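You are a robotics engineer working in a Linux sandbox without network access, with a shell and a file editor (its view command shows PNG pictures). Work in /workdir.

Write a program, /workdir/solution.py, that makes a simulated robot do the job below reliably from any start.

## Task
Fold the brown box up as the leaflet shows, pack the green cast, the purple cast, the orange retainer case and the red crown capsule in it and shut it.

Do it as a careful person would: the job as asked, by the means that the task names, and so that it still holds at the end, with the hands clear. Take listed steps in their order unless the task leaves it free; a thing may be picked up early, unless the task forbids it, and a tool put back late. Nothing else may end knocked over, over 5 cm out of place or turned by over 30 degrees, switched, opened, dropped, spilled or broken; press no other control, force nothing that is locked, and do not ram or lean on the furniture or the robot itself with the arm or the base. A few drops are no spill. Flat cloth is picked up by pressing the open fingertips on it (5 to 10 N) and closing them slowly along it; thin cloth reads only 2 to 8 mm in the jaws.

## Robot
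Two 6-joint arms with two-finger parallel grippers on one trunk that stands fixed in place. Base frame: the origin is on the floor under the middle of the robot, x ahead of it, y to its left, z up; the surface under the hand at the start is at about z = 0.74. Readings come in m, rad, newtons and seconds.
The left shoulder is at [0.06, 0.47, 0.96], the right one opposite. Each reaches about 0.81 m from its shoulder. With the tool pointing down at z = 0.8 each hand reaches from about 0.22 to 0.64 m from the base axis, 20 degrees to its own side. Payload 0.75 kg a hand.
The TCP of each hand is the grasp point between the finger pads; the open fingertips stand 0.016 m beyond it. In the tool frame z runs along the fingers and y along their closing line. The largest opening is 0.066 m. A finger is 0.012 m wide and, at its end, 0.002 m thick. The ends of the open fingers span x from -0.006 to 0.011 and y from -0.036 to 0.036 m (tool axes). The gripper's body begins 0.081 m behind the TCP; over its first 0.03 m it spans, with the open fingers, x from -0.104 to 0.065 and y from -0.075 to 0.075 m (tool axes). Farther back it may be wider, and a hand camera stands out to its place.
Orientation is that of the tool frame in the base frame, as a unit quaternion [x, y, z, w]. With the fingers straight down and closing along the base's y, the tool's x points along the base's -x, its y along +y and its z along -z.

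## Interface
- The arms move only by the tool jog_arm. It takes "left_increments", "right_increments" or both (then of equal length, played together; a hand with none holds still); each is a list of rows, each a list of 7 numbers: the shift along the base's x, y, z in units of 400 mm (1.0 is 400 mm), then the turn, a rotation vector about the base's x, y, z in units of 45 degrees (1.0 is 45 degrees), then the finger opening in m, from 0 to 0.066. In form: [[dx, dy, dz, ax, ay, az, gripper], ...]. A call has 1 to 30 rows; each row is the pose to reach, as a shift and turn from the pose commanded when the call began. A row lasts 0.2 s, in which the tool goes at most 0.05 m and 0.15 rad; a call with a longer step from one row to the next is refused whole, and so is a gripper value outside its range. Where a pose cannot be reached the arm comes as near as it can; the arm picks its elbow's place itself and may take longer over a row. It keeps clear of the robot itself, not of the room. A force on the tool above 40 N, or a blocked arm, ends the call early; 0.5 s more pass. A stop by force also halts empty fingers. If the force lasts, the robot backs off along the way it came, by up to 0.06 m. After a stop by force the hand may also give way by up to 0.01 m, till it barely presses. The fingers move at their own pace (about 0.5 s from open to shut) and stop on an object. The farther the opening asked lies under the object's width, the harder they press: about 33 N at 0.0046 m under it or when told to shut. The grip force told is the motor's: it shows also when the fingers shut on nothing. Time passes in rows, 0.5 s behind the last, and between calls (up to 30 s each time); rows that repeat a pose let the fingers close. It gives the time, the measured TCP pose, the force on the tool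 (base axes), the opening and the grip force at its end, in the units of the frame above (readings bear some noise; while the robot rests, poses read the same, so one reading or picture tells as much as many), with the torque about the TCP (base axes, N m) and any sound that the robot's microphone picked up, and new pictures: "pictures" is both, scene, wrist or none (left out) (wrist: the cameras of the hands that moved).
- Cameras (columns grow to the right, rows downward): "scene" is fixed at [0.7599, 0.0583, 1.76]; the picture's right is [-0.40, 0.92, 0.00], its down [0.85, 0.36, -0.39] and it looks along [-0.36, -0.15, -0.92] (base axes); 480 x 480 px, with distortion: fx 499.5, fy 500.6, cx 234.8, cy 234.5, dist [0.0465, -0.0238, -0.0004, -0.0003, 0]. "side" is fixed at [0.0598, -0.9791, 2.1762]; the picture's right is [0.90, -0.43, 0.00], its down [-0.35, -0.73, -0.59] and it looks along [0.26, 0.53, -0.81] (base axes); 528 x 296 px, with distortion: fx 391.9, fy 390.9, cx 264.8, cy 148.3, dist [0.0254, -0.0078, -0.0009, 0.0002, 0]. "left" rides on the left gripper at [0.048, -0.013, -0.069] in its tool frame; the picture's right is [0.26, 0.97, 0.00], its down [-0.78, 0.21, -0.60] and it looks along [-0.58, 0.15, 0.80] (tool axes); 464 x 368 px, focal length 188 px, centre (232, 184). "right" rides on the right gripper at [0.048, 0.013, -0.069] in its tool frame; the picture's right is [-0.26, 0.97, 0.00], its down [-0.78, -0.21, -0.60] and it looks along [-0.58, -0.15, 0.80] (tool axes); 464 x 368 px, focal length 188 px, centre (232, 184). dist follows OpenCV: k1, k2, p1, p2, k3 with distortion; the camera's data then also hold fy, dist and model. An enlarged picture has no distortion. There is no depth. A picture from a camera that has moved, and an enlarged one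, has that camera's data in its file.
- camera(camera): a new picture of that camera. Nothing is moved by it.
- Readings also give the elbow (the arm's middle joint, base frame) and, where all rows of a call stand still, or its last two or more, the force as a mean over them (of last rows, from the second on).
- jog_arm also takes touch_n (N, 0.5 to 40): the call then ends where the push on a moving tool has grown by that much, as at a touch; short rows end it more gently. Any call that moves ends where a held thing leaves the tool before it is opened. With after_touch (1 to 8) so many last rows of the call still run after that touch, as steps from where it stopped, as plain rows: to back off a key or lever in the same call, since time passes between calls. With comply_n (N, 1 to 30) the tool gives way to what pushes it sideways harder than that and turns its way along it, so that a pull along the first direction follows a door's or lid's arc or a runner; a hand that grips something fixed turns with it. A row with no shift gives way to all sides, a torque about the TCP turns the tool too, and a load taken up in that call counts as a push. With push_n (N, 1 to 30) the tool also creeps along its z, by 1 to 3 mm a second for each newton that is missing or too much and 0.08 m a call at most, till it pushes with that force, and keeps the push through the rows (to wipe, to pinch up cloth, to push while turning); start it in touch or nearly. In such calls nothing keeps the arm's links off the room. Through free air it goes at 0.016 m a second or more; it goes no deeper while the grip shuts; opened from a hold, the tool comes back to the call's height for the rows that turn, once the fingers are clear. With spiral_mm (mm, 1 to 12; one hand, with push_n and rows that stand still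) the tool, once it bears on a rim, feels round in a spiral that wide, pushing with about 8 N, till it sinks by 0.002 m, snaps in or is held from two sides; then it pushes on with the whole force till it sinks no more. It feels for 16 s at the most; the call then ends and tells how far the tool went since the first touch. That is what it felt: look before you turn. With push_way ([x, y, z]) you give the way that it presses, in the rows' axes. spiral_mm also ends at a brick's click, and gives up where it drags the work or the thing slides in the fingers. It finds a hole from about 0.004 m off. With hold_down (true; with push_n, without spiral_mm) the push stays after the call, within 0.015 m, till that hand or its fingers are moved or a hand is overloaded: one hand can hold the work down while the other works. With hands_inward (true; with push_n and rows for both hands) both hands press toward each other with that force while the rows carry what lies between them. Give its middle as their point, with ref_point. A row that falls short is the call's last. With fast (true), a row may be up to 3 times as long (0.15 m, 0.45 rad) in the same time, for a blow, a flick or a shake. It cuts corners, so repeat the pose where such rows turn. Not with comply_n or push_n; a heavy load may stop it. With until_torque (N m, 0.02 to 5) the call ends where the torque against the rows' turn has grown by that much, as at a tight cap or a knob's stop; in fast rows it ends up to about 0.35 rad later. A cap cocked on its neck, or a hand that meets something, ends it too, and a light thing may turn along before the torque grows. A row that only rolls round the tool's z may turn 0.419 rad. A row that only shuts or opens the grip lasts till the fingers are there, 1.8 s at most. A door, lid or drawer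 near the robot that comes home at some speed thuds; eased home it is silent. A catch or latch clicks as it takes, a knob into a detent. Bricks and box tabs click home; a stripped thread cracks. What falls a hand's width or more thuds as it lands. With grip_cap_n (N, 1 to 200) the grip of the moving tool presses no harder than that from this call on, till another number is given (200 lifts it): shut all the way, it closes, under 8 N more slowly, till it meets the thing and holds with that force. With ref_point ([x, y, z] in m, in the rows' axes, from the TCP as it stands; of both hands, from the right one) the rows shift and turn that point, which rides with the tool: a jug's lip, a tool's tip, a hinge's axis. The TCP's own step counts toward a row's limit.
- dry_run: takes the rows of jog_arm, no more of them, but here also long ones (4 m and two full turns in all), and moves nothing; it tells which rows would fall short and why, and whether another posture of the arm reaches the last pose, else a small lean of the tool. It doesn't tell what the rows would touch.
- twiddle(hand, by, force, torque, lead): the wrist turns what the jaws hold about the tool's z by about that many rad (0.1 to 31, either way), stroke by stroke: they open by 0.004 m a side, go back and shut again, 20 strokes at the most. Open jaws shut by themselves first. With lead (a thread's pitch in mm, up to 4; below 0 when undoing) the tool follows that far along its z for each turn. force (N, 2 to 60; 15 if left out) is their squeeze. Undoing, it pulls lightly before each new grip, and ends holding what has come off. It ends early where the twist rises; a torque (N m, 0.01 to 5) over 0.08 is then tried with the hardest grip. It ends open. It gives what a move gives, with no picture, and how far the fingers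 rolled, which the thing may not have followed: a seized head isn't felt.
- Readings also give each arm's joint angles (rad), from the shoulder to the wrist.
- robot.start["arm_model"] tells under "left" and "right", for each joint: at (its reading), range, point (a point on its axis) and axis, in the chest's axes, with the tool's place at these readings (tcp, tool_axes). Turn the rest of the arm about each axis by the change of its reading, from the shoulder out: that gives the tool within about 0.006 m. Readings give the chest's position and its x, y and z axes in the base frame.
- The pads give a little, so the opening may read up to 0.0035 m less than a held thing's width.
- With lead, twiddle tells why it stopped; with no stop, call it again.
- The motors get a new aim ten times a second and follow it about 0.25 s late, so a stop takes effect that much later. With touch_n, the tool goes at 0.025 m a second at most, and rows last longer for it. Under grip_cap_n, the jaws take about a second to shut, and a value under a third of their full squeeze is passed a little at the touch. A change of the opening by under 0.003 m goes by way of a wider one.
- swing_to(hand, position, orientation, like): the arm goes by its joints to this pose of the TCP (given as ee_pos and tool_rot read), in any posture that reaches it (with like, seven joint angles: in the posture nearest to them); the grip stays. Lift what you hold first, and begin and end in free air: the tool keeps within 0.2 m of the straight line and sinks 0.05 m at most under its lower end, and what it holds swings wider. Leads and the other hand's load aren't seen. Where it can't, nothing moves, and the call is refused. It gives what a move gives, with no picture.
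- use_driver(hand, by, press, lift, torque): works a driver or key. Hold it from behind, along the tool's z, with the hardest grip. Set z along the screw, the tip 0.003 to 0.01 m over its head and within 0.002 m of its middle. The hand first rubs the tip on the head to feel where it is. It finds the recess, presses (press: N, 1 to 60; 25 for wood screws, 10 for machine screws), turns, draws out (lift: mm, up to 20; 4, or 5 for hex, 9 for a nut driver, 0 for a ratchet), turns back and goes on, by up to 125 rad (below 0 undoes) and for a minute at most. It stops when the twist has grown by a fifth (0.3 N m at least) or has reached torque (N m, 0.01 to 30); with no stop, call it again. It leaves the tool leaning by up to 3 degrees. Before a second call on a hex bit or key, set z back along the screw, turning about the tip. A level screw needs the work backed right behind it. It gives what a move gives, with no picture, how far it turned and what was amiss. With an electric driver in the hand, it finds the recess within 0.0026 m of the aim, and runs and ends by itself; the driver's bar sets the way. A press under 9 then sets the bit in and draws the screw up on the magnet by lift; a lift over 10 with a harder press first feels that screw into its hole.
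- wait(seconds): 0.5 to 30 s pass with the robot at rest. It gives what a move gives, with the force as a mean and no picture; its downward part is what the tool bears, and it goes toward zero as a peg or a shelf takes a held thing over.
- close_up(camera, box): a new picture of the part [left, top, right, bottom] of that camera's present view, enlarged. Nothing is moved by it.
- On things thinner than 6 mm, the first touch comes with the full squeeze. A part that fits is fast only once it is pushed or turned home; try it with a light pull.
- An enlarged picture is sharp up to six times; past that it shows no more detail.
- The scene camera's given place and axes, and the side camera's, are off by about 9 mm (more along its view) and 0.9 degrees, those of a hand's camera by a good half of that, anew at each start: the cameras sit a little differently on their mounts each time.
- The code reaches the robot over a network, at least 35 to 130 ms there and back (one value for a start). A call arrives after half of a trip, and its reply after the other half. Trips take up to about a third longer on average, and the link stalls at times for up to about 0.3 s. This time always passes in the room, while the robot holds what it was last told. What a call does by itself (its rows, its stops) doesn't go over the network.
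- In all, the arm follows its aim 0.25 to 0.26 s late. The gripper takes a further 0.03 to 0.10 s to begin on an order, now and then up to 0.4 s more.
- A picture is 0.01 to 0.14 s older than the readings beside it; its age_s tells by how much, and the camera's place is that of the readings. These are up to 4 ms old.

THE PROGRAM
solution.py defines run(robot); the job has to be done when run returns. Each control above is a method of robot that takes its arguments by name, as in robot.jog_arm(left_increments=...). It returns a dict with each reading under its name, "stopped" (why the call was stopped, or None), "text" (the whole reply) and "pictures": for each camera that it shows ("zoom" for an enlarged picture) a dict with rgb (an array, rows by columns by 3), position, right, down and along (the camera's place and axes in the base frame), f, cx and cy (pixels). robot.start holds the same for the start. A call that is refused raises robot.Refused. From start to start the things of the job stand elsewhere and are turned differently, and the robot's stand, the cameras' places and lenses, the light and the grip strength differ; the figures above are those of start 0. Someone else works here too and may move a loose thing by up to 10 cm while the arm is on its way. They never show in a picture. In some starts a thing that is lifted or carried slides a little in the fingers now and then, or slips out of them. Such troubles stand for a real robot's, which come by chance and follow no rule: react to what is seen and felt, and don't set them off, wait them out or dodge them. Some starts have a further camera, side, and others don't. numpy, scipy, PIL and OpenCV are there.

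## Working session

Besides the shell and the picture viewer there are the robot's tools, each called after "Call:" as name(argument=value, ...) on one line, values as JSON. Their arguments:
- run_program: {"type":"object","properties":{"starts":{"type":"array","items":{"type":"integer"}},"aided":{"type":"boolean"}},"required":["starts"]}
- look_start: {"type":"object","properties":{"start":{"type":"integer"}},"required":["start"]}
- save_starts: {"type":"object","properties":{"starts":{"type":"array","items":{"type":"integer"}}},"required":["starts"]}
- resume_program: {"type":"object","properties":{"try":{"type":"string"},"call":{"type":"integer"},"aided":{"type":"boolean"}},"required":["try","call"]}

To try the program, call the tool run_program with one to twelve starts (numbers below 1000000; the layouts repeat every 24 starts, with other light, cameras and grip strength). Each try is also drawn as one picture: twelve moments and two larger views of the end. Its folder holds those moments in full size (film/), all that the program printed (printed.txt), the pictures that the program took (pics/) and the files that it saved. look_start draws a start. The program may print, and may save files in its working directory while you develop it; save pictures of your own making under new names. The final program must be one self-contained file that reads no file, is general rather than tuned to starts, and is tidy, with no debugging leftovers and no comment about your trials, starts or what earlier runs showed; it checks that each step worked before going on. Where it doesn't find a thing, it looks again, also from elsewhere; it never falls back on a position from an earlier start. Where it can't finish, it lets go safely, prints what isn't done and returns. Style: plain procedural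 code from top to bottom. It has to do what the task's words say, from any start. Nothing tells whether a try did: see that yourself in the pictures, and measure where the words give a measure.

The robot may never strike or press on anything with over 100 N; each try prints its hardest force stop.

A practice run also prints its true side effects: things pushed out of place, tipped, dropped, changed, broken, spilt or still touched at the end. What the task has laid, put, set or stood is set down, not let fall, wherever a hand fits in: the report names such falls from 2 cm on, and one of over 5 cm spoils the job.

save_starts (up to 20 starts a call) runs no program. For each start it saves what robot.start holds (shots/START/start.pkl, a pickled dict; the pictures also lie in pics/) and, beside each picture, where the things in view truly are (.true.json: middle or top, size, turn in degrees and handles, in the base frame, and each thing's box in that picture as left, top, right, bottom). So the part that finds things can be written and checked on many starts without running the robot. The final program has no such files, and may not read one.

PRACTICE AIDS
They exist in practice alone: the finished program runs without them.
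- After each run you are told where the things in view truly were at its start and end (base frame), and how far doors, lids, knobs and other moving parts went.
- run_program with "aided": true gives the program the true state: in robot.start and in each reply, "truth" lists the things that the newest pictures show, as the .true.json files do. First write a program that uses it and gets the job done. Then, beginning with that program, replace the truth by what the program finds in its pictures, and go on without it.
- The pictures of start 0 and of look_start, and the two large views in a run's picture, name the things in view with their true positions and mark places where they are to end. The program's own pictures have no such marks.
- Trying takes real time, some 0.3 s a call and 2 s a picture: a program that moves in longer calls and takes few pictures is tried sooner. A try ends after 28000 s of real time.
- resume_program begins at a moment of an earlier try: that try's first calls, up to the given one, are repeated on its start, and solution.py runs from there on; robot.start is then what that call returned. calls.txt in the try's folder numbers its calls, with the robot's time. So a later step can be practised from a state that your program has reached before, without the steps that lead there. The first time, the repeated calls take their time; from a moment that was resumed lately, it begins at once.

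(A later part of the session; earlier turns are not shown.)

Call:
run_program(starts=[9], aided=true)

```text
start 9: the program ran to its end; ended at 1 s after 12 calls; force stops 0; side effects: none; picture: runs/003_start9/film.png
truly, at the start (base frame, m): brown box middle [0.432, 0.002, 0.741], turned -16.0 degrees; green cast middle [0.5, -0.329, 0.758], turned 88.0 degrees; brown box inside top [0.433, 0.004, 0.743], turned -16.0 degrees; purple cast middle [0.401, -0.242, 0.758], turned 88.0 degrees; orange retainer case middle [0.397, -0.328, 0.757], turned 88.0 degrees; red crown capsule middle [0.501, -0.24, 0.755], turned 88.0 degrees; brown box left front ear middle [0.293, -0.068, 0.741], turned to -0.0 degrees (shut 90.0, open 0.0); brown box left side middle [0.323, 0.034, 0.741], turned to 0.0 degrees (shut 90.0, open 0.0); brown box front wall middle [0.403, -0.098, 0.741], turned to -0.0 degrees (shut 90.0, open 0.0); brown box wall top middle [0.396, -0.123, 0.741], turned to -0.0 degrees (shut 90.0, open 0.0); brown box left back ear middle [0.352, 0.134, 0.741], turned to 0.0 degrees (shut 90.0, open 0.0); brown box inner wall middle [0.389, -0.147, 0.741], turned to 0.0 degrees (shut 90.0, open 0.0); brown box back wall middle [0.461, 0.102, 0.741], turned to -0.0 degrees (shut 90.0, open 0.0); brown box right front ear middle [0.512, -0.132, 0.741], turned to -0.0 degrees (shut 90.0, open 0.0); brown box right side middle [0.542, -0.03, 0.741], turned to 0.0 degrees (shut 90.0, open 0.0); brown box left lid wing middle [0.39, 0.229, 0.741], turned to 0.0 degrees (shut 90.0, open 0.0)
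truly, at the end (base frame, m): brown box middle [0.432, 0.002, 0.741], turned -16.0 degrees; green cast middle [0.5, -0.329, 0.758], turned 88.0 degrees; brown box inside top [0.433, 0.004, 0.743], turned -16.0 degrees; purple cast middle [0.401, -0.242, 0.758], turned 88.0 degrees; orange retainer case middle [0.397, -0.328, 0.757], turned 88.0 degrees; red crown capsule middle [0.501, -0.24, 0.755], turned 88.0 degrees; brown box left front ear middle [0.293, -0.068, 0.741], turned to -0.0 degrees (shut 90.0, open 0.0); brown box left side middle [0.323, 0.034, 0.741], turned to 0.0 degrees (shut 90.0, open 0.0); brown box front wall middle [0.403, -0.098, 0.741], turned to -0.0 degrees (shut 90.0, open 0.0); brown box wall top middle [0.396, -0.123, 0.741], turned to -0.0 degrees (shut 90.0, open 0.0); brown box left back ear middle [0.352, 0.134, 0.741], turned to 0.0 degrees (shut 90.0, open 0.0); brown box inner wall middle [0.389, -0.147, 0.741], turned to 0.0 degrees (shut 90.0, open 0.0); brown box back wall middle [0.461, 0.102, 0.741], turned to -0.0 degrees (shut 90.0, open 0.0); brown box right front ear middle [0.512, -0.132, 0.741], turned to -0.0 degrees (shut 90.0, open 0.0); brown box right side middle [0.542, -0.03, 0.741], turned to 0.0 degrees (shut 90.0, open 0.0); brown box left lid wing middle [0.39, 0.229, 0.741], turned to 0.0 degrees (shut 90.0, open 0.0)
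truly, parts that move: brown box left front ear turns from 90 (shut) to 0 (open) degrees: -0 at the start, -0 to -0 on the way, -0 at the end; brown box left side turns from 90 (shut) to 0 (open) degrees: 0 at the start, 0 to 0 on the way, 0 at the end; brown box front wall turns from 90 (shut) to 0 (open) degrees: -0 at the start, -0 to -0 on the way, -0 at the end; brown box wall top turns from 90 (shut) to 0 (open) degrees: -0 at the start, -0 to -0 on the way, -0 at the end; brown box left back ear turns from 90 (shut) to 0 (open) degrees: 0 at the start, 0 to 0 on the way, 0 at the end; brown box inner wall turns from 90 (shut) to 0 (open) degrees: 0 at the start, 0 to 0 on the way, 0 at the end; brown box back wall turns from 90 (shut) to 0 (open) degrees: -0 at the start, -0 to -0 on the way, -0 at the end; brown box right front ear turns from 90 (shut) to 0 (open) degrees: -0 at the start, -0 to -0 on the way, -0 at the end
ay([-0.9248,  0.2277, -0.3048]), 'along': array([ 0.296 , -0.0729, -0.9524]), 'f': 3094.2, 'cx': 208.7, 'cy': 1161.8, 'age_s': 0.096, 'rgb': (480, 480, 3)} None
{'position': array([0.1559, 0.0261, 1.7629]), 'right': array([-0.239, -0.971,  0.   ]), 'down': array([-0.9248,  0.2277, -0.3048]), 'along': array([ 0.296 , -0.0729, -0.9524]), 'f': 3100.6, 'cx': -150.7, 'cy': 1222.3, 'age_s': 0.097, 'rgb': (480, 480, 3)} None
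{'position': array([0.1559, 0.0261, 1.7629]), 'right': array([-0.239, -0.971,  0.   ]), 'down': array([-0.9248,  0.2277, -0.3048]), 'along': array([ 0.296 , -0.0729, -0.9524]), 'f': 3107.0, 'cx': -390.8, 'cy': 1282.8, 'age_s': 0.117, 'rgb': (480, 480, 3)} None
{'position': array([0.1559, 0.0261, 1.7629]), 'right': array([-0.239, -0.971,  0.   ]), 'down': array([-0.9248,  0.2277, -0.3048]), 'along': array([ 0.296 , -0.0729, -0.9524]), 'f': 3094.2, 'cx': 568.3, 'cy': 894.1, 'age_s': 0.128, 'rgb': (480, 480, 3)} None
{'position': array([0.1559, 0.0261, 1.7629]), 'right': array([-0.239, -0.971,  0.   ]), 'down': array([-0.9248,  0.2277, -0.3048]), 'along': array([ 0.296 , -0.0729, -0.9524]), 'f': 3094.2, 'cx': 208.7, 'cy': 924.3, 'age_s': 0.115, 'rgb': (480, 480, 3)} None
{'position': array([0.1559, 0.0261, 1.7629]), 'right': array([-0.239, -0.971,  0.   ]), 'down': array([-0.9248,  0.2277, -0.3048]), 'along': array([ 0.296 , -0.0729, -0.9524]), 'f': 3097.4, 'cx': -151.1, 'cy': 984.0, 'age_s': 0.102, 'rgb': (480, 480, 3)} None
{'position': array([0.1559, 0.0261, 1.7629]), 'right': array([-0.239, -0.971,  0.   ]), 'down': array([-0.9248,  0.2277, -0.3048]), 'along': array([ 0.296 , -0.0729, -0.9524]), 'f': 3100.6, 'cx': -390.5, 'cy': 1043.6, 'age_s': 0.113, 'rgb': (480, 480, 3)} None
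{'position': array([0.1559, 0.0261, 1.7629]), 'right': array([-0.239, -0.971,  0.   ]), 'down': array([-0.9248,  0.2277, -0.3048]), 'along': array([ 0.296 , -0.0729, -0.9524]), 'f': 3091.0, 'cx': 508.4, 'cy': 685.0, 'age_s': 0.113, 'rgb': (480, 480, 3)} None
{'position': array([0.1559, 0.0261, 1.7629]), 'right': array([-0.239, -0.971,  0.   ]), 'down': array([-0.9248,  0.2277, -0.3048]), 'along': array([ 0.296 , -0.0729, -0.9524]), 'f': 3091.0, 'cx': 148.6, 'cy': 744.9, 'age_s': 0.101, 'rgb': (480, 480, 3)} None
{'position': array([0.1559, 0.0261, 1.7629]), 'right': array([-0.239, -0.971,  0.   ]), 'down': array([-0.9248,  0.2277, -0.3048]), 'along': array([ 0.296 , -0.0729, -0.9524]), 'f': 3097.4, 'cx': -271.1, 'cy': 805.3, 'age_s': 0.101, 'rgb': (480, 480, 3)} None
```

```bash
cd /workdir; ls -R runs | head -60; head -c 3000 runs/003_start9/printed.txt; cat runs/003_start9/calls.txt | head -20
```

```text
runs:
003_start9

runs/003_start9:
calls.txt
film
film.png
pics
printed.txt
solution.py

runs/003_start9/film:
00_0s.png
01_0s.png
02_0s.png
03_0s.png
04_0s.png
05_0s.png
06_1s.png
07_1s.png
08_1s.png
09_1s.png
10_1s.png
11_1s.png

runs/003_start9/pics:
000_left.json
000_left.png
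000_right.json
000_right.png
000_scene.json
000_scene.png
000_side.json
000_side.png
001_zoom.json
001_zoom.png
002_zoom.json
002_zoom.png
003_zoom.json
003_zoom.png
004_zoom.json
004_zoom.png
005_zoom.json
005_zoom.png
006_zoom.json
006_zoom.png
007_zoom.json
007_zoom.png
008_zoom.json
008_zoom.png
009_zoom.json
009_zoom.png
010_zoom.json
010_zoom.png
011_zoom.json
011_zoom.png
012_zoom.json
012_zoom.png
['Refused', '_answer', '_n', 'start']
[{'name': 'brown box', 'centre': [0.432, 0.002, 0.741], 'size': [0.183, 0.163, 0.003], 'yaw': -16.0, 'tilt': 0, 'foot_top_z': [0.74, 0.743]}, {'name': 'green cast', 'centre': [0.5, -0.329, 0.758], 'size': [0.062, 0.055, 0.028], 'yaw': 88.0, 'tilt': 0, 'foot_top_z': [0.744, 0.772]}, {'name': 'brown box inside', 'top': [0.433, 0.004, 0.743], 'size': [0.156, 0.126], 'yaw': -16.0}, {'name': 'purple cast', 'centre': [0.401, -0.242, 0.758], 'size': [0.062, 0.055, 0.028], 'yaw': 88.0, 'tilt': 0, 'foot_top_z': [0.744, 0.772]}, {'name': 'orange retainer case', 'centre': [0.397, -0.328, 0.757], 'size': [0.056, 0.049, 0.026], 'yaw': 88.0, 'tilt': 0, 'foot_top_z': [0.744, 0.77]}, {'name': 'red crown capsule', 'centre': [0.501, -0.24, 0.755], 'size': [0.04, 0.04, 0.022], 'yaw': 88.0, 'tilt': 0, 'foot_top_z': [0.744, 0.766]}, {'name': 'brown box left front ear', 'centre': [0.293, -0.068, 0.741], 'handles': [[0.296, -0.092, 0.741]], 'moves': 'turns', 'axis': [-0.96, 0.28, 0.0], 'pivot': [0.3, -0.041, 0.741], 'now': -0.0, 'shut_open': [90.0, 0.0]}, {'name': 'brown box left side', 'centre': [0.323, 0.034, 0.741], 'moves': 'turns', 'axis': [0.28, 0.96, 0.0], 'pivot': [0.344, 0.028, 0.741], 'now': 0.0, 'shut_open': [90.0, 0.0]}, {'name': 'brown box front wall', 'centre': [0.403, -0.098, 0.741], 'moves': 'turns', 'axis': [-0.96, 0.28, 0.0], 'pivot': [0.409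, -0.076, 0.741], 'now': -0.0, 'shut_open': [90.0, 0.0]}, {'name': 'brown box wall top', 'centre': [0.396, -0.123, 0.741], 'moves': 'turns', 'axis': [-0.96, 0.28, 0.0], 'pivot': [0.397, -0.119, 0.741], 'now': -0.0, 'shut_open': [90.0, 0.0]}, {'name': 'brown box left back ear', 'centre': [0.352, 0.134, 0.741], 'handles': [[0.366, 0.149, 0.741]], 'moves': 'turns', 'axis': [0.96, -0.28, 0.0], 'pivot': [0.344, 0.109, 0.741], 'now': 0.0, 'shut_open': [90.0, 0.0]}, {'name': 'brown box inner wall', 'centre': [0.389, -0.147, 0.741], 'handles': [[0.385, -0.161, 0.741]], 'moves': 'turns', 'axis': [-0.96, 0.28, 0.0], 'pivot': [0.395, -0.126, 0.741], 'now': 0.0, 'shut_open': [90.0, 0.0]}, {'name': 'brown box back wall', 'centre': [0.461, 0.102, 0.741], 'moves': 'turns', 'axis': [0.96, -0.28, 0.0], 'pivot': [0.455, 0.08, 0.741], 'now': -0.0, 'shut_open': [90.0, 0.0]}, {'name': 'brown box right front ear', 'centre': [0.512, -0.132, 0.741], 'handles': [[0.502, -0.152, 0.741]], 'moves': 'turns', 'axis': [-0.96, 0.28, 0.0], 'pivot': [0.521, -0.105, 0.741], 'now': -0.0, 'shut_open': [90.0, 0.0]}, {'name': 'brown box right side', 'centre': [0.542, -0.03, 0.741], 'moves': 'turns', 'axis': [-0.28, -0.96, 0.0], 'pivot': [0.52, -0.023, 0.741], 'now': 0.0, 'shut_open': [90.0, 0.0]}, {'name': 'brown box left lid wing', 'centre': [0.39, 0.229, 0.741], 'handles': [[0.381, 0.242, 0.741]], 'moves': 'turns', 'axis': [0.28, 0.96, 0.0], 'pivot': [0.406, 0.222, 0.741], 'now': 0.0, 'shut_open': [90.0, 0.0]}]
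1.93 times; it has an f, cx and cy of its own dict_keys(['stopped', 'text', '1.93 times; it has an f, cx1 0.1 s close_up
2 0.2 s close_up
3 0.3 s close_up
4 0.4 s close_up
5 0.6 s close_up
6 0.7 s close_up
7 0.8 s close_up
8 0.9 s close_up
9 1.0 s close_up
10 1.1 s close_up
11 1.2 s close_up
12 1.3 s close_up
```

```bash
cd /workdir; python3 -c "
import cv2,numpy as np
ims=[cv2.imread(f'runs/003_start9/pics/{i:03d}_zoom.png') for i in range(2,13)]
ims.append(np.zeros_like(ims[0]))
cv2.imwrite('tmp/leaf.png',np.vstack([np.hstack(ims[r*4:r*4+4]) for r in range(3)]))
"
```

```text
(no output)
```

View /workdir/tmp/leaf.png

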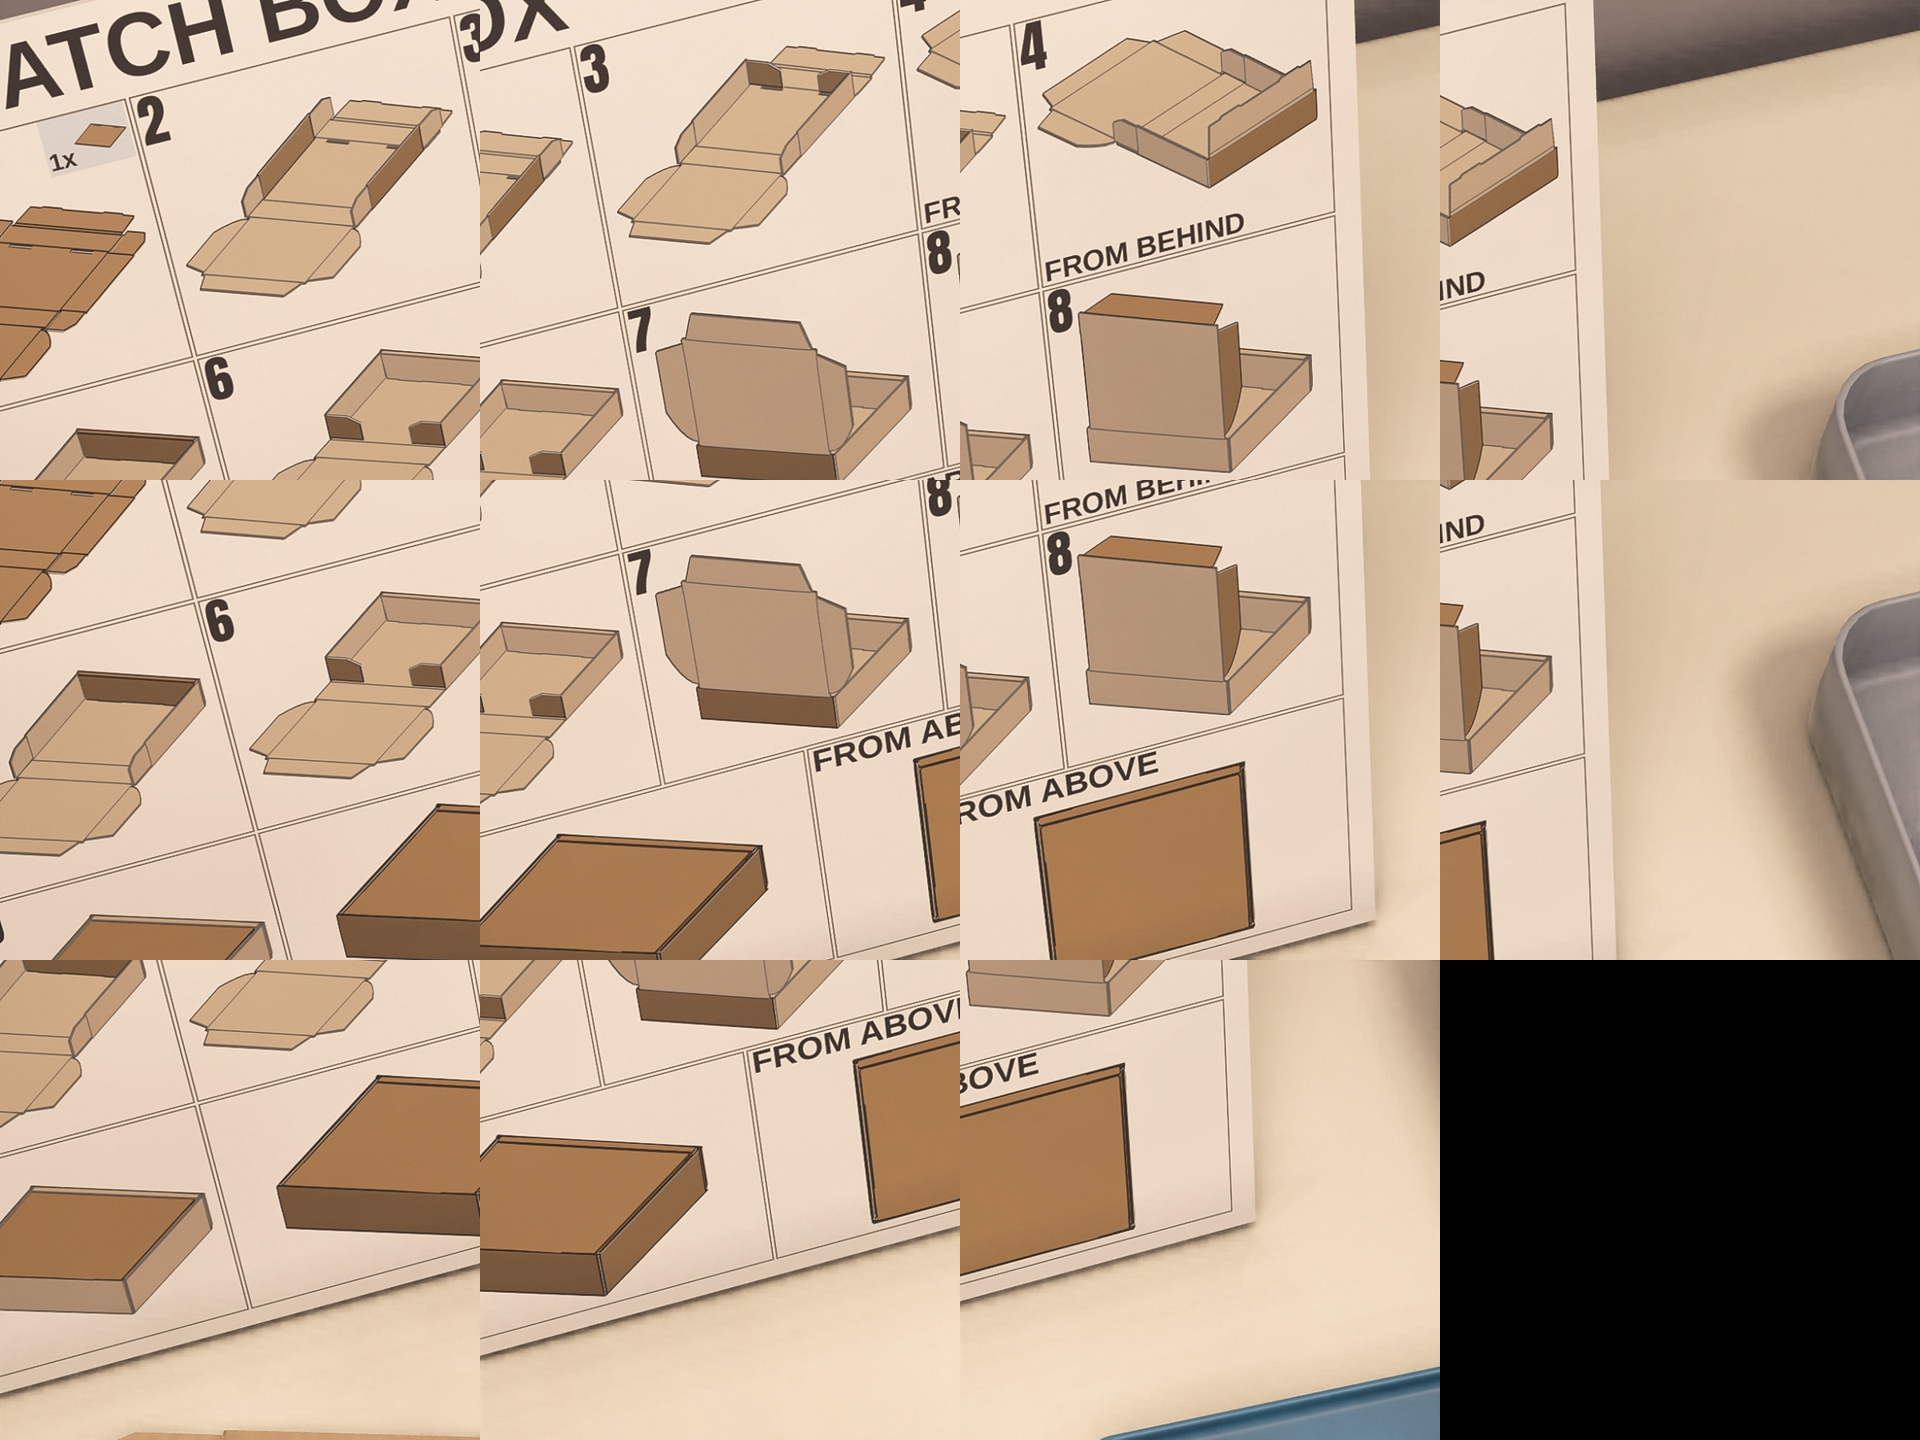

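```bash
cd /workdir; cat > tmp/geo.py <<'E'
import json,glob,numpy as np,collections
acc=collections.defaultdict(lambda: collections.defaultdict(list))
for i in range(24):
    T={}
    for f in glob.glob(f'shots/{i}/pics/*.true.json'):
        for t in json.load(open(f))['things']: T[t['name']]=t
    b=T['brown box']
    g=lambda n:(T[n]['centre'][:2],T[n].get('yaw')) if n in T else None
    print(i,b['centre'],b['yaw'],b['size'],'tray',g('dispatch tray'),'gr',g('green cast'),'pu',g('purple cast'),[ (n,t['centre'],t.get('size')) for n,t in T.items() if not any(k in n for k in('box','cast','case','caps','dispatch'))] if i<8 else '')
    a=np.radians(b['yaw']);R=np.array([[np.cos(a),-np.sin(a),0],[np.sin(a),np.cos(a),0],[0,0,1]])
    for n,t in T.items():
        if 'box' in n and 'pivot' in t:
            for k in('centre','pivot'): acc[n][k].append(R.T@(np.array(t[k])-b['centre']))
            acc[n]['axis'].append(R.T@np.array(t['axis']))
            if 'handles' in t: acc[n]['h'].append(R.T@(np.array(t['handles'][0])-b['centre']))
            acc[n]['so'].append(t['shut_open'])
np.set_printoptions(suppress=True,precision=4)
for n,d in acc.items(): print(n,len(d['centre']),{k:np.mean(v,0).round(4).tolist() for k,v in d.items()})
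E
python3 tmp/geo.py
```

```text
0 [0.437, 0.029, 0.741] 0.0 [0.183, 0.163, 0.003] tray ([0.496, -0.274], -87.0) gr ([0.442, -0.235], -87.0) pu ([0.549, -0.313], -87.0) []
1 [0.355, 0.014, 0.741] -31.0 [0.183, 0.163, 0.003] tray ([0.42, -0.269], -87.0) gr ([0.367, -0.23], -87.0) pu ([0.473, -0.309], -87.0) [('teal t-shirt', [0.386, -0.55, 0.785], None), ('grey laundry basket', [0.515, -0.55, 0.765], [0.32, 0.54, 0.05])]
2 [0.468, 0.043, 0.741] 1.0 [0.183, 0.163, 0.003] tray ([0.426, -0.281], -89.0) gr ([0.374, -0.24], -89.0) pu ([0.477, -0.322], -89.0) []
3 [0.308, -0.007, 0.741] 0.0 [0.183, 0.163, 0.003] tray None gr ([0.351, -0.233], -85.0) pu ([0.46, -0.308], -85.0) []
4 [0.32, 0.013, 0.741] -12.0 [0.183, 0.163, 0.003] tray None gr ([0.433, -0.315], 85.0) pu ([0.339, -0.222], 85.0) [('teal t-shirt', [0.336, -0.55, 0.785], None)]
5 [0.394, 0.043, 0.741] -17.0 [0.183, 0.163, 0.003] tray ([0.511, -0.269], -93.0) gr ([0.462, -0.225], -93.0) pu ([0.559, -0.314], -93.0) []
6 [0.395, 0.009, 0.741] 3.0 [0.183, 0.163, 0.003] tray ([0.455, -0.267], 94.0) gr ([0.509, -0.306], 94.0) pu ([0.402, -0.229], 94.0) [('teal t-shirt', [0.436, -0.55, 0.785], None), ('grey laundry basket', [0.565, -0.55, 0.765], [0.32, 0.54, 0.05])]
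7 [0.434, 0.003, 0.741] -1.0 [0.183, 0.163, 0.003] tray ([0.454, -0.267], -93.0) gr ([0.404, -0.223], -93.0) pu ([0.502, -0.312], -93.0) [('teal t-shirt', [0.436, -0.55, 0.785], None), ('grey laundry basket', [0.565, -0.55, 0.765], [0.32, 0.54, 0.05])]
8 [0.351, 0.011, 0.741] -2.0 [0.183, 0.163, 0.003] tray ([0.389, -0.262], -92.0) gr ([0.339, -0.219], -92.0) pu ([0.438, -0.306], -92.0) 
9 [0.432, 0.002, 0.741] -16.0 [0.183, 0.163, 0.003] tray None gr ([0.5, -0.329], 88.0) pu ([0.401, -0.242], 88.0) 
10 [0.478, 0.019, 0.741] 4.0 [0.183, 0.163, 0.003] tray None gr ([0.409, -0.228], -94.0) pu ([0.505, -0.319], -94.0) 
11 [0.39, 0.0, 0.741] 2.0 [0.183, 0.163, 0.003] tray ([0.416, -0.277], -88.0) gr ([0.363, -0.237], -88.0) pu ([0.468, -0.317], -88.0) 
12 [0.402, 0.047, 0.741] 21.0 [0.183, 0.163, 0.003] tray ([0.409, -0.271], -96.0) gr ([0.362, -0.224], -96.0) pu ([0.454, -0.319], -96.0) 
13 [0.359, 0.021, 0.741] -7.0 [0.183, 0.163, 0.003] tray None gr ([0.35, -0.239], -85.0) pu ([0.459, -0.314], -85.0) 
14 [0.398, 0.01, 0.741] 17.0 [0.183, 0.163, 0.003] tray None gr ([0.364, -0.231], -88.0) pu ([0.469, -0.311], -88.0) 
15 [0.38, 0.018, 0.741] 0.0 [0.183, 0.163, 0.003] tray ([0.381, -0.284], -88.0) gr ([0.328, -0.244], -88.0) pu ([0.433, -0.324], -88.0) 
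16 [0.446, 0.021, 0.741] 9.0 [0.183, 0.163, 0.003] tray None gr ([0.51, -0.312], 91.0) pu ([0.408, -0.229], 91.0) 
17 [0.288, -0.053, 0.741] -8.0 [0.183, 0.163, 0.003] tray ([0.321, -0.333], -90.0) gr ([0.269, -0.291], -90.0) pu ([0.371, -0.375], -90.0) 
18 [0.409, 0.028, 0.741] 9.0 [0.183, 0.163, 0.003] tray None gr ([0.42, -0.226], -94.0) pu ([0.516, -0.317], -94.0) 
19 [0.395, 0.032, 0.741] -20.0 [0.183, 0.163, 0.003] tray ([0.443, -0.278], -90.0) gr ([0.391, -0.236], -90.0) pu ([0.494, -0.32], -90.0) 
20 [0.388, 0.049, 0.741] -31.0 [0.183, 0.163, 0.003] tray ([0.392, -0.275], -86.0) gr ([0.337, -0.237], -86.0) pu ([0.446, -0.313], -86.0) 
21 [0.409, 0.042, 0.741] 28.0 [0.183, 0.163, 0.003] tray ([0.36, -0.27], -99.0) gr ([0.315, -0.22], -99.0) pu ([0.403, -0.319], -99.0) 
22 [0.439, 0.025, 0.741] -6.0 [0.183, 0.163, 0.003] tray ([0.497, -0.274], -91.0) gr ([0.446, -0.232], -91.0) pu ([0.547, -0.317], -91.0) 
23 [0.467, 0.026, 0.741] -14.0 [0.183, 0.163, 0.003] tray ([0.507, -0.273], -89.0) gr ([0.454, -0.232], -89.0) pu ([0.558, -0.314], -89.0) 
brown box left side 24 {'centre': [-0.1141, 0.0, 0.0], 'pivot': [-0.0915, 0.0001, 0.0], 'axis': [0.0006, 1.0006, 0.0], 'so': [90.0, 0.0]}
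brown box left back ear 24 {'centre': [-0.1138, 0.1037, 0.0], 'pivot': [-0.1146, 0.0782, 0.0], 'axis': [1.0006, -0.0006, 0.0], 'h': [-0.1048, 0.1228, 0.0], 'so': [90.0, 0.0]}
brown box back wall 24 {'centre': [0.0, 0.1043, 0.0], 'pivot': [0.0, 0.0817, 0.0], 'axis': [1.0006, -0.0006, 0.0], 'so': [90.0, 0.0]}
brown box left front ear 23 {'centre': [-0.114, -0.1067, 0.0], 'pivot': [-0.1147, -0.0782, 0.0], 'axis': [-1.0006, 0.0008, 0.0], 'h': [-0.1048, -0.1289, 0.0], 'so': [90.0, 0.0]}
brown box front wall 24 {'centre': [-0.0001, -0.1042, 0.0], 'pivot': [-0.0, -0.0816, 0.0], 'axis': [-1.0006, 0.0006, 0.0], 'so': [90.0, 0.0]}
brown box inner wall 18 {'centre': [0.0001, -0.1555, 0.0], 'pivot': [-0.0, -0.1333, 0.0], 'axis': [-1.0004, 0.0013, 0.0], 'h': [0.0, -0.1697, 0.0], 'so': [90.0, 0.0]}
brown box wall top 21 {'centre': [0.0001, -0.1301, 0.0], 'pivot': [0.0002, -0.1265, 0.0], 'axis': [-1.0007, 0.0001, 0.0], 'so': [90.0, 0.0]}
brown box left lid wing 10 {'centre': [-0.1039, 0.2063, 0.0], 'pivot': [-0.0867, 0.2035, 0.0], 'axis': [0.0013, 1.0003, 0.0], 'h': [-0.1158, 0.2163, 0.0], 'so': [90.0, 0.0]}
brown box lid 6 {'centre': [0.0002, 0.2034, 0.0], 'pivot': [0.0001, 0.1265, 0.0], 'axis': [1.0006, 0.0009, 0.0], 'so': [90.0, 0.0]}
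brown box right front ear 9 {'centre': [0.1138, -0.1068, 0.0], 'pivot': [0.1149, -0.078, 0.0], 'axis': [-1.0009, 0.0004, 0.0], 'h': [0.1098, -0.1287, 0.0], 'so': [90.0, 0.0]}
brown box right side 12 {'centre': [0.1143, 0.0001, 0.0], 'pivot': [0.0914, 0.0003, 0.0], 'axis': [-0.0012, -1.0005, 0.0], 'so': [90.0, 0.0]}
brown box right back ear 5 {'centre': [0.1142, 0.1032, 0.0], 'pivot': [0.1149, 0.0781, 0.0], 'axis': [1.0003, -0.0022, 0.0], 'h': [0.1103, 0.1226, 0.0], 'so': [90.0, 0.0]}
```

```bash
cd /workdir; cat > solution.py <<'E'
import numpy as np, cv2, pickle
from scipy.spatial.transform import Rotation as Rot
def proj(p,P):
    d=np.array(P)-p['position']; z=d@p['along']
    return p['cx']+p['f']*(d@p['right'])/z, p['cy']+p['f']*(d@p['down'])/z
def run(robot):
    sc=robot.start['pictures']['scene']
    # left arm back and to the left
    rows=[[0,0.25*(i+1)/8/0.4,0.08*(i+1)/8/0.4,0,0,0,0.0] for i in range(8)]
    r=robot.jog_arm(left_increments=rows,pictures='both')
    print(r['text']); print([k for k in r])
    out=[]
    for x in (0.36,0.51):
        for y in (-0.09,0.05,0.19,0.3):
            u,v=proj(sc,[x,y,0.743])
            r=robot.close_up(camera='scene',box=[int(u-50),int(v-50),int(u+50),int(v+50)])
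            out.append(r['pictures']['zoom'])
    print(r['text'])
    r=robot.dry_run(left_increments=[[0.5,0,-0.5,0,0,0,0.0]])
    print(r)
    r=robot.dry_run(left_increments=[[2.5,0,-0.5,0,0,0,0.0]])
    print(r)
    r=robot.wait(seconds=0.5)
    print(r['text'])
    r=robot.camera(camera='left'); print(r['text'])
    r=robot.close_up(camera='left',box=[130,80,330,240]); print(r['text'])
    pickle.dump(out,open('zooms.pkl','wb'))
E
```

```text
(no output)
```

Call:
run_program(starts=[0])

```text
start 0: the program ran to its end; ended at 5 s after 14 calls; force stops 0; side effects: none; picture: runs/004_start0/film.png
truly, at the start (base frame, m): brown box middle [0.437, 0.029, 0.741], turned 0.0 degrees; green cast middle [0.442, -0.235, 0.758], turned -87.0 degrees; brown box inside top [0.437, 0.031, 0.743], turned 0.0 degrees; purple cast middle [0.549, -0.313, 0.758], turned -87.0 degrees; orange retainer case middle [0.545, -0.227, 0.757], turned -87.0 degrees; red crown capsule middle [0.449, -0.323, 0.755], turned -87.0 degrees; brown box left side middle [0.323, 0.029, 0.741], turned to 0.0 degrees (shut 90.0, open 0.0); brown box left back ear middle [0.324, 0.133, 0.741], turned to 0.0 degrees (shut 90.0, open 0.0); brown box back wall middle [0.438, 0.133, 0.741], turned to -0.0 degrees (shut 90.0, open 0.0); dispatch tray middle [0.496, -0.274, 0.746], turned -87.0 degrees; brown box left front ear middle [0.323, -0.078, 0.741], turned to -0.0 degrees (shut 90.0, open 0.0); brown box front wall middle [0.437, -0.075, 0.741], turned to -0.0 degrees (shut 90.0, open 0.0); brown box inner wall middle [0.437, -0.127, 0.741], turned to 0.0 degrees (shut 90.0, open 0.0); brown box wall top middle [0.437, -0.101, 0.741], turned to -0.0 degrees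 (shut 90.0, open 0.0); brown box left lid wing middle [0.334, 0.235, 0.741], turned to 0.0 degrees (shut 90.0, open 0.0); brown box lid middle [0.438, 0.232, 0.741], turned to 0.0 degrees (shut 90.0, open 0.0)
truly, at the end (base frame, m): brown box middle [0.437, 0.029, 0.741], turned 0.0 degrees; green cast middle [0.442, -0.235, 0.758], turned -87.0 degrees; brown box inside top [0.437, 0.031, 0.743], turned 0.0 degrees; purple cast middle [0.549, -0.313, 0.758], turned -87.0 degrees; orange retainer case middle [0.545, -0.227, 0.757], turned -87.0 degrees; red crown capsule middle [0.449, -0.323, 0.755], turned -87.0 degrees; dispatch tray middle [0.496, -0.274, 0.746], turned -87.0 degrees; brown box inner wall middle [0.437, -0.127, 0.741], turned to 0.0 degrees (shut 90.0, open 0.0); brown box wall top middle [0.437, -0.101, 0.741], turned to -0.0 degrees (shut 90.0, open 0.0); brown box left front ear middle [0.323, -0.078, 0.741], turned to -0.0 degrees (shut 90.0, open 0.0); brown box front wall middle [0.437, -0.075, 0.741], turned to -0.0 degrees (shut 90.0, open 0.0); teal t-shirt middle [0.436, -0.55, 0.785], its own corners (two of the hem, then the upper outer ends) [[0.48, -0.414, 0.746], [0.454, -0.55, 0.745], [0.359, -0.464, 0.747], [0.515, -0.48, 0.745]], the middle of its top edge [0.427, -0.69, 0.753], 13% lying open; brown box left lid wing middle [0.334, 0.235, 0.741], turned to 0.0 degrees (shut 90.0, open 0.0); brown box lid flap middle [0.438, 0.327, 0.741], turned to 0.0 degrees (shut 90.0, open 0.0); brown box lid middle [0.438, 0.232, 0.741], turned to 0.0 degrees (shut 90.0, open 0.0); brown box right front ear middle [0.551, -0.078, 0.741], turned to -0.0 degrees (shut 90.0, open 0.0)
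truly, parts that move: brown box left side turns from 90 (shut) to 0 (open) degrees: 0 at the start, 0 to 0 on the way, 0 at the end; brown box left back ear turns from 90 (shut) to 0 (open) degrees: 0 at the start, 0 to 0 on the way, 0 at the end; brown box back wall turns from 90 (shut) to 0 (open) degrees: -0 at the start, -0 to -0 on the way, -0 at the end; brown box left front ear turns from 90 (shut) to 0 (open) degrees: -0 at the start, -0 to -0 on the way, -0 at the end; brown box front wall turns from 90 (shut) to 0 (open) degrees: -0 at the start, -0 to -0 on the way, -0 at the end; brown box inner wall turns from 90 (shut) to 0 (open) degrees: 0 at the start, 0 to 0 on the way, 0 at the end; brown box wall top turns from 90 (shut) to 0 (open) degrees: -0 at the start, -0 to -0 on the way, -0 at the end; brown box left lid wing turns from 90 (shut) to 0 (open) degrees: 0 at the start, 0 to 0 on the way, 0 at the end
pos: [0.3544, 0.2998, 1.0981]
left_tool_rot: [0.002, 1.0, 0.004, -0.009]
left_force: [8.6, -5.0, 4.3]
left_wrist_torque: [-0.05, -0.25, 0.04]
left_gripper_width: 0.0
left_grip_force: 23.0
left_joint angles: [0.522, -0.045, 0.0, 1.497, 0.002, 1.709, 0.518]
left_elbow: [0.1, 0.4471, 1.2619]
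right_ee_pos: [0.3689, -0.2829, 1.0163]
right_tool_rot: [0.0, 1.0, -0.002, -0.004]
right_force: [0.5, -0.1, -0.5]
right_wrist_torque: [0.04, 0.03, 0.01]
right_gripper_width: 0.0661
right_grip_force: 0.1
right_joint angles: [0.545, 0.021, 0.0, 1.693, 0.0, 1.436, 0.543]
right_elbow: [0.116, -0.4361, 1.2591]
left joints allow a turn about the tool's z of: [3.491, -2.443]
chest position: [-0.0001, 0.0, 0.9599]
chest axes: [[1.0, 0.0, 0.0], [0.0, 1.0, 0.0], [0.0, 0.0, 1.0]]
['stopped', 'text', 't', 'left_ee_pos', 'left_tool_rot', 'left_force', 'left_wrist_torque', 'left_gripper_width', 'left_grip_force', 'left_joint angles', 'left_elbow', 'right_ee_pos', 'right_tool_rot', 'right_force', 'right_wrist_torque', 'right_gripper_width', 'right_grip_force', 'right_joint angles', 'right_elbow', "left joints allow a turn about the tool's z of", 'chest position', 'chest axes', 'pictures']
4.85 times; it has an f, cx and cy of its own
{'stopped': None, 'text': 'every row is in reach', 'every row is in reach': '', 'pictures': {}}
{'stopped': None, 'text': 'left hand would fall short: row 1 (row 1: the arm is stretched; short by 0.809 m and 0.0 rad; no clear posture reaches the last pose from here)', 'left hand would fall short': 'row 1 (row 1: the arm is stretched; short by 0.809 m and 0.0 rad; no clear posture reaches the last pose from here)', 'pictures': {}}
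t: 4.6
left_ee_pos: [0.3537, 0.3013, 1.0984]
left_tool_rot: [0.001, 1.0, 0.004, -0.01]
left_force: [7.8, -5.4, 3.9]
left_mean force: [8.02, -5.04, 4.16]
left_wrist_torque: [0.02, -0.08, -0.01]
left_gripper_width: 0.0
left_grip_force: 23.0
left_joint angles: [0.52, -0.049, 0.0, 1.501, 0.003, 1.71, 0.518]
left_elbow: [0.0992, 0.4478, 1.2629]
right_ee_pos: [0.3689, -0.2829, 1.0163]
right_tool_rot: [0.0, 1.0, -0.003, -0.004]
right_force: [-0.2, 0.1, 0.5]
right_mean force: [-0.37, -0.31, -0.03]
right_wrist_torque: [0.03, 0.03, 0.01]
right_gripper_width: 0.0661
right_grip_force: 0.1
right_joint angles: [0.545, 0.021, 0.0, 1.691, 0.0, 1.436, 0.543]
right_elbow: [0.116, -0.4361, 1.2591]
chest position: [-0.0001, 0.0, 0.9599]
chest axes: [[1.0, 0.0, 0.0], [0.0, 1.0, 0.0], [0.0, 0.0, 1.0]]
taken
2.30 times; it has an f, cx and cy of its own
```

```bash
cd /workdir; ls runs/004_start0 runs/004_start0/pics | head -50; cat > tmp/rect.py <<'E'
import pickle,numpy as np,cv2
Z=pickle.load(open('runs/004_start0/zooms.pkl','rb'))
s=0.00033
ys=np.arange(0.38,-0.19,-s); xs=np.arange(0.60,0.28,-s)
X,Y=np.meshgrid(xs,ys,indexing='ij')
out=np.zeros(X.shape+(3,),np.uint8)
for p in Z:
    d=np.stack([X,Y,np.full_like(X,0.743)],-1)-p['position'];z=d@p['along']
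    u=p['cx']+p['f']*(d@p['right'])/z;v=p['cy']+p['f']*(d@p['down'])/z
    im=cv2.remap(p['rgb'][:,:,::-1],u.astype('f4'),v.astype('f4'),cv2.INTER_LINEAR)
    m=(u>1)&(v>1)&(u<478)&(v<478)
    out[m]=im[m]
cv2.imwrite('tmp/blank.png',out);print(out.shape)
E
python3 tmp/rect.py
```

```text
runs/004_start0:
calls.txt
film
film.png
pics
printed.txt
solution.py
zooms.pkl

runs/004_start0/pics:
000_left.json
000_left.png
000_right.json
000_right.png
000_scene.json
000_scene.png
000_side.json
000_side.png
001_left.json
001_left.png
001_scene.json
001_scene.png
002_zoom.json
002_zoom.png
003_zoom.json
003_zoom.png
004_zoom.json
004_zoom.png
005_zoom.json
005_zoom.png
006_zoom.json
006_zoom.png
007_zoom.json
007_zoom.png
008_zoom.json
008_zoom.png
009_zoom.json
009_zoom.png
013_left.json
013_left.png
014_zoom.json
014_zoom.png
(970, 1728, 3)
```

View /workdir/tmp/blank.png

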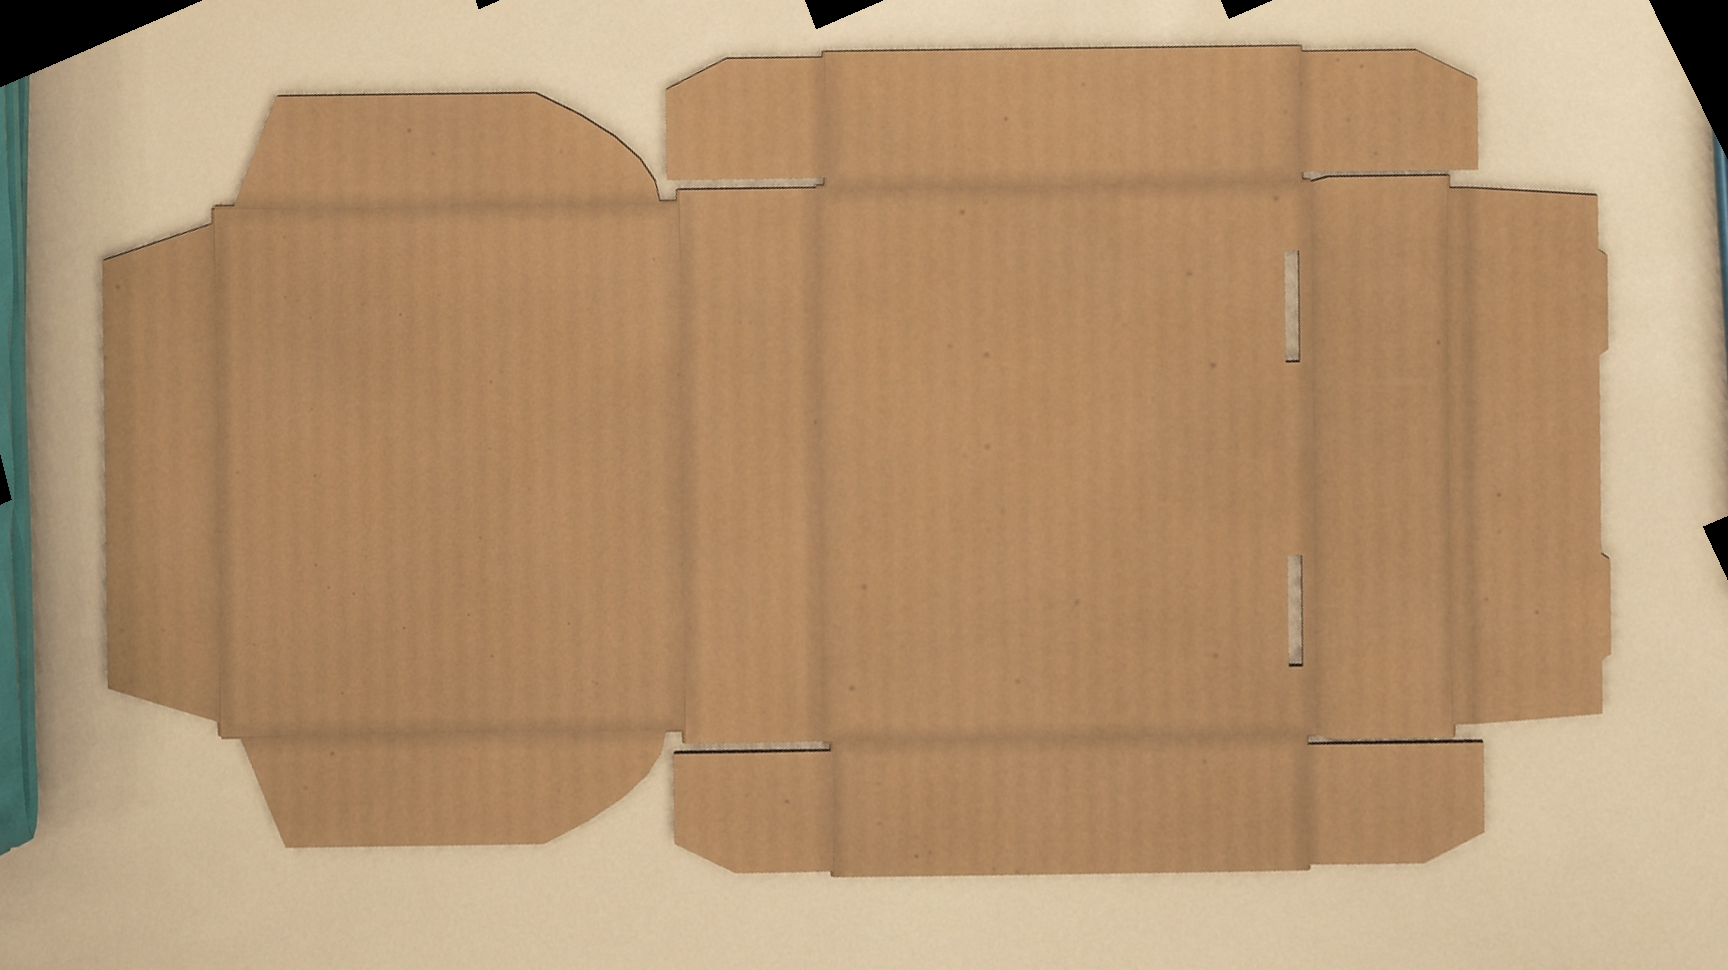

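```bash
cd /workdir; pip list 2>/dev/null | head -30; which gcc g++ cc clang; mkdir -p dev; cat > dev/lib0.py <<'E'
import numpy as np, cv2, pickle, time
from scipy.spatial.transform import Rotation as Rot, Slerp
np.set_printoptions(suppress=True,precision=4,linewidth=160)
class S: pass
G=S()
def init(robot):
    G.robot=robot; G.r=robot.start; G.cmd={}; G.grip={}; G.log=[]
    for h in('left','right'):
        G.cmd[h]=meas(h); G.grip[h]=min(0.066,max(0,G.r[h+'_gripper_width']))
def meas(h):
    return np.array(G.r[h+'_ee_pos']),Rot.from_quat(G.r[h+'_tool_rot']).as_matrix()
def frame(z,y):
    z=np.array(z,float);z/=np.linalg.norm(z);y=np.array(y,float);y-=z*(y@z);y/=np.linalg.norm(y)
    return np.stack([np.cross(y,z),y,z],1)
def interp(a,b,step=0.04,rstep=0.13,n=None):
    rv=Rot.from_matrix(b[1]@a[1].T).as_rotvec()
    n=n or max(1,int(np.ceil(max(np.linalg.norm(b[0]-a[0])/step,np.linalg.norm(rv)/rstep))))
    return [(a[0]+(b[0]-a[0])*t,Rot.from_rotvec(rv*t).as_matrix()@a[1]) for t in np.arange(1,n+1)/n]
def play(paths,grips={},**kw):
    n=max(len(p) for p in paths.values())
    for i in range(0,n,30):
        args={};end={}
        for h,p in paths.items():
            p=(p+[p[-1]]*(n-len(p)))[i:i+30];p0,R0=G.cmd[h]
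            G.grip[h]=grips.get(h,G.grip[h])
            args[h+'_increments']=[[*map(float,(q-p0)/0.4),*map(float,Rot.from_matrix(R@R0.T).as_rotvec()/(np.pi/4)),float(G.grip[h])] for q,R in p]
            end[h]=p[-1]
        G.r=G.robot.jog_arm(**args,**kw); G.cmd.update(end)
        G.log.append({k:v for k,v in G.r.items() if k!='pictures'}|{'cmd':dict(G.cmd)})
        if G.r['stopped']:
            print('STOP',G.r['stopped'])
            for h in paths: G.cmd[h]=meas(h)
            break
    return G.r
def go(h,p,R=None,grip=None,step=0.04,hold=0,**kw):
    R=G.cmd[h][1] if R is None else R
    path=interp(G.cmd[h],(np.array(p,float),R),step); path+=[path[-1]]*hold
    return play({h:path},{} if grip is None else {h:grip},**kw)
def proj(p,P):
    d=np.array(P)-p['position']; z=d@p['along']
    return p['cx']+p['f']*(d@p['right'])/z, p['cy']+p['f']*(d@p['down'])/z
def zoom(cam,P,half,pic=None):
    pic=pic or G.robot.start['pictures'][cam]
    u,v=proj(pic,P);H,W=pic['rgb'].shape[:2]
    u=np.clip(u,half,W-half);v=np.clip(v,half,H-half)
    return G.robot.close_up(camera=cam,box=[int(u-half),int(v-half),int(u+half),int(v+half)])['pictures']['zoom']
def show(h):
    p,R=meas(h);c,Rc=G.cmd[h]
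    print(h,'t',G.r['t'],'p',p,'err mm',((p-c)*1000).round(1),'deg',np.degrees(Rot.from_matrix(R@Rc.T).as_rotvec()).round(1),'F',G.r[h+'_force'],'w',G.r[h+'_gripper_width'])
E
cat dev/lib0.py - > solution.py <<'E'
def run(robot):
    init(robot)
    go('left',[0.35,0.35,1.1])
    out=[]
    sc=robot.start['pictures']['scene']
    P=np.array([0.5,-0.02,1.0])
    d=P-sc['position'];d/=np.linalg.norm(d)
    z=np.array([0.2,1,0.]);z-=d*(z@d)
    R0=frame(z,np.cross(d,z))
    if R0[2,0]>0: R0=frame(z,-np.cross(d,z))
    for roll,g in((0,0.066),(0,0.0),(-np.pi/2,0.0),(-np.pi,0.0)):
        R=R0@Rot.from_rotvec([0,0,roll]).as_matrix()
        go('right',P,R,grip=g,hold=4); show('right')
        for off,half in((0.03,45),(0.1,100)):
            zz=zoom('scene',P-R[:,2]*off,half); zz['pose']=meas('right'); out.append(zz)
    pickle.dump(out,open('zooms.pkl','wb'))
E
```

```text
which: no gcc in (/usr/local/sbin:/usr/local/bin:/usr/sbin:/usr/bin:/sbin:/bin)
which: no g++ in (/usr/local/sbin:/usr/local/bin:/usr/sbin:/usr/bin:/sbin:/bin)
which: no cc in (/usr/local/sbin:/usr/local/bin:/usr/sbin:/usr/bin:/sbin:/bin)
which: no clang in (/usr/local/sbin:/usr/local/bin:/usr/sbin:/usr/bin:/sbin:/bin)
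```

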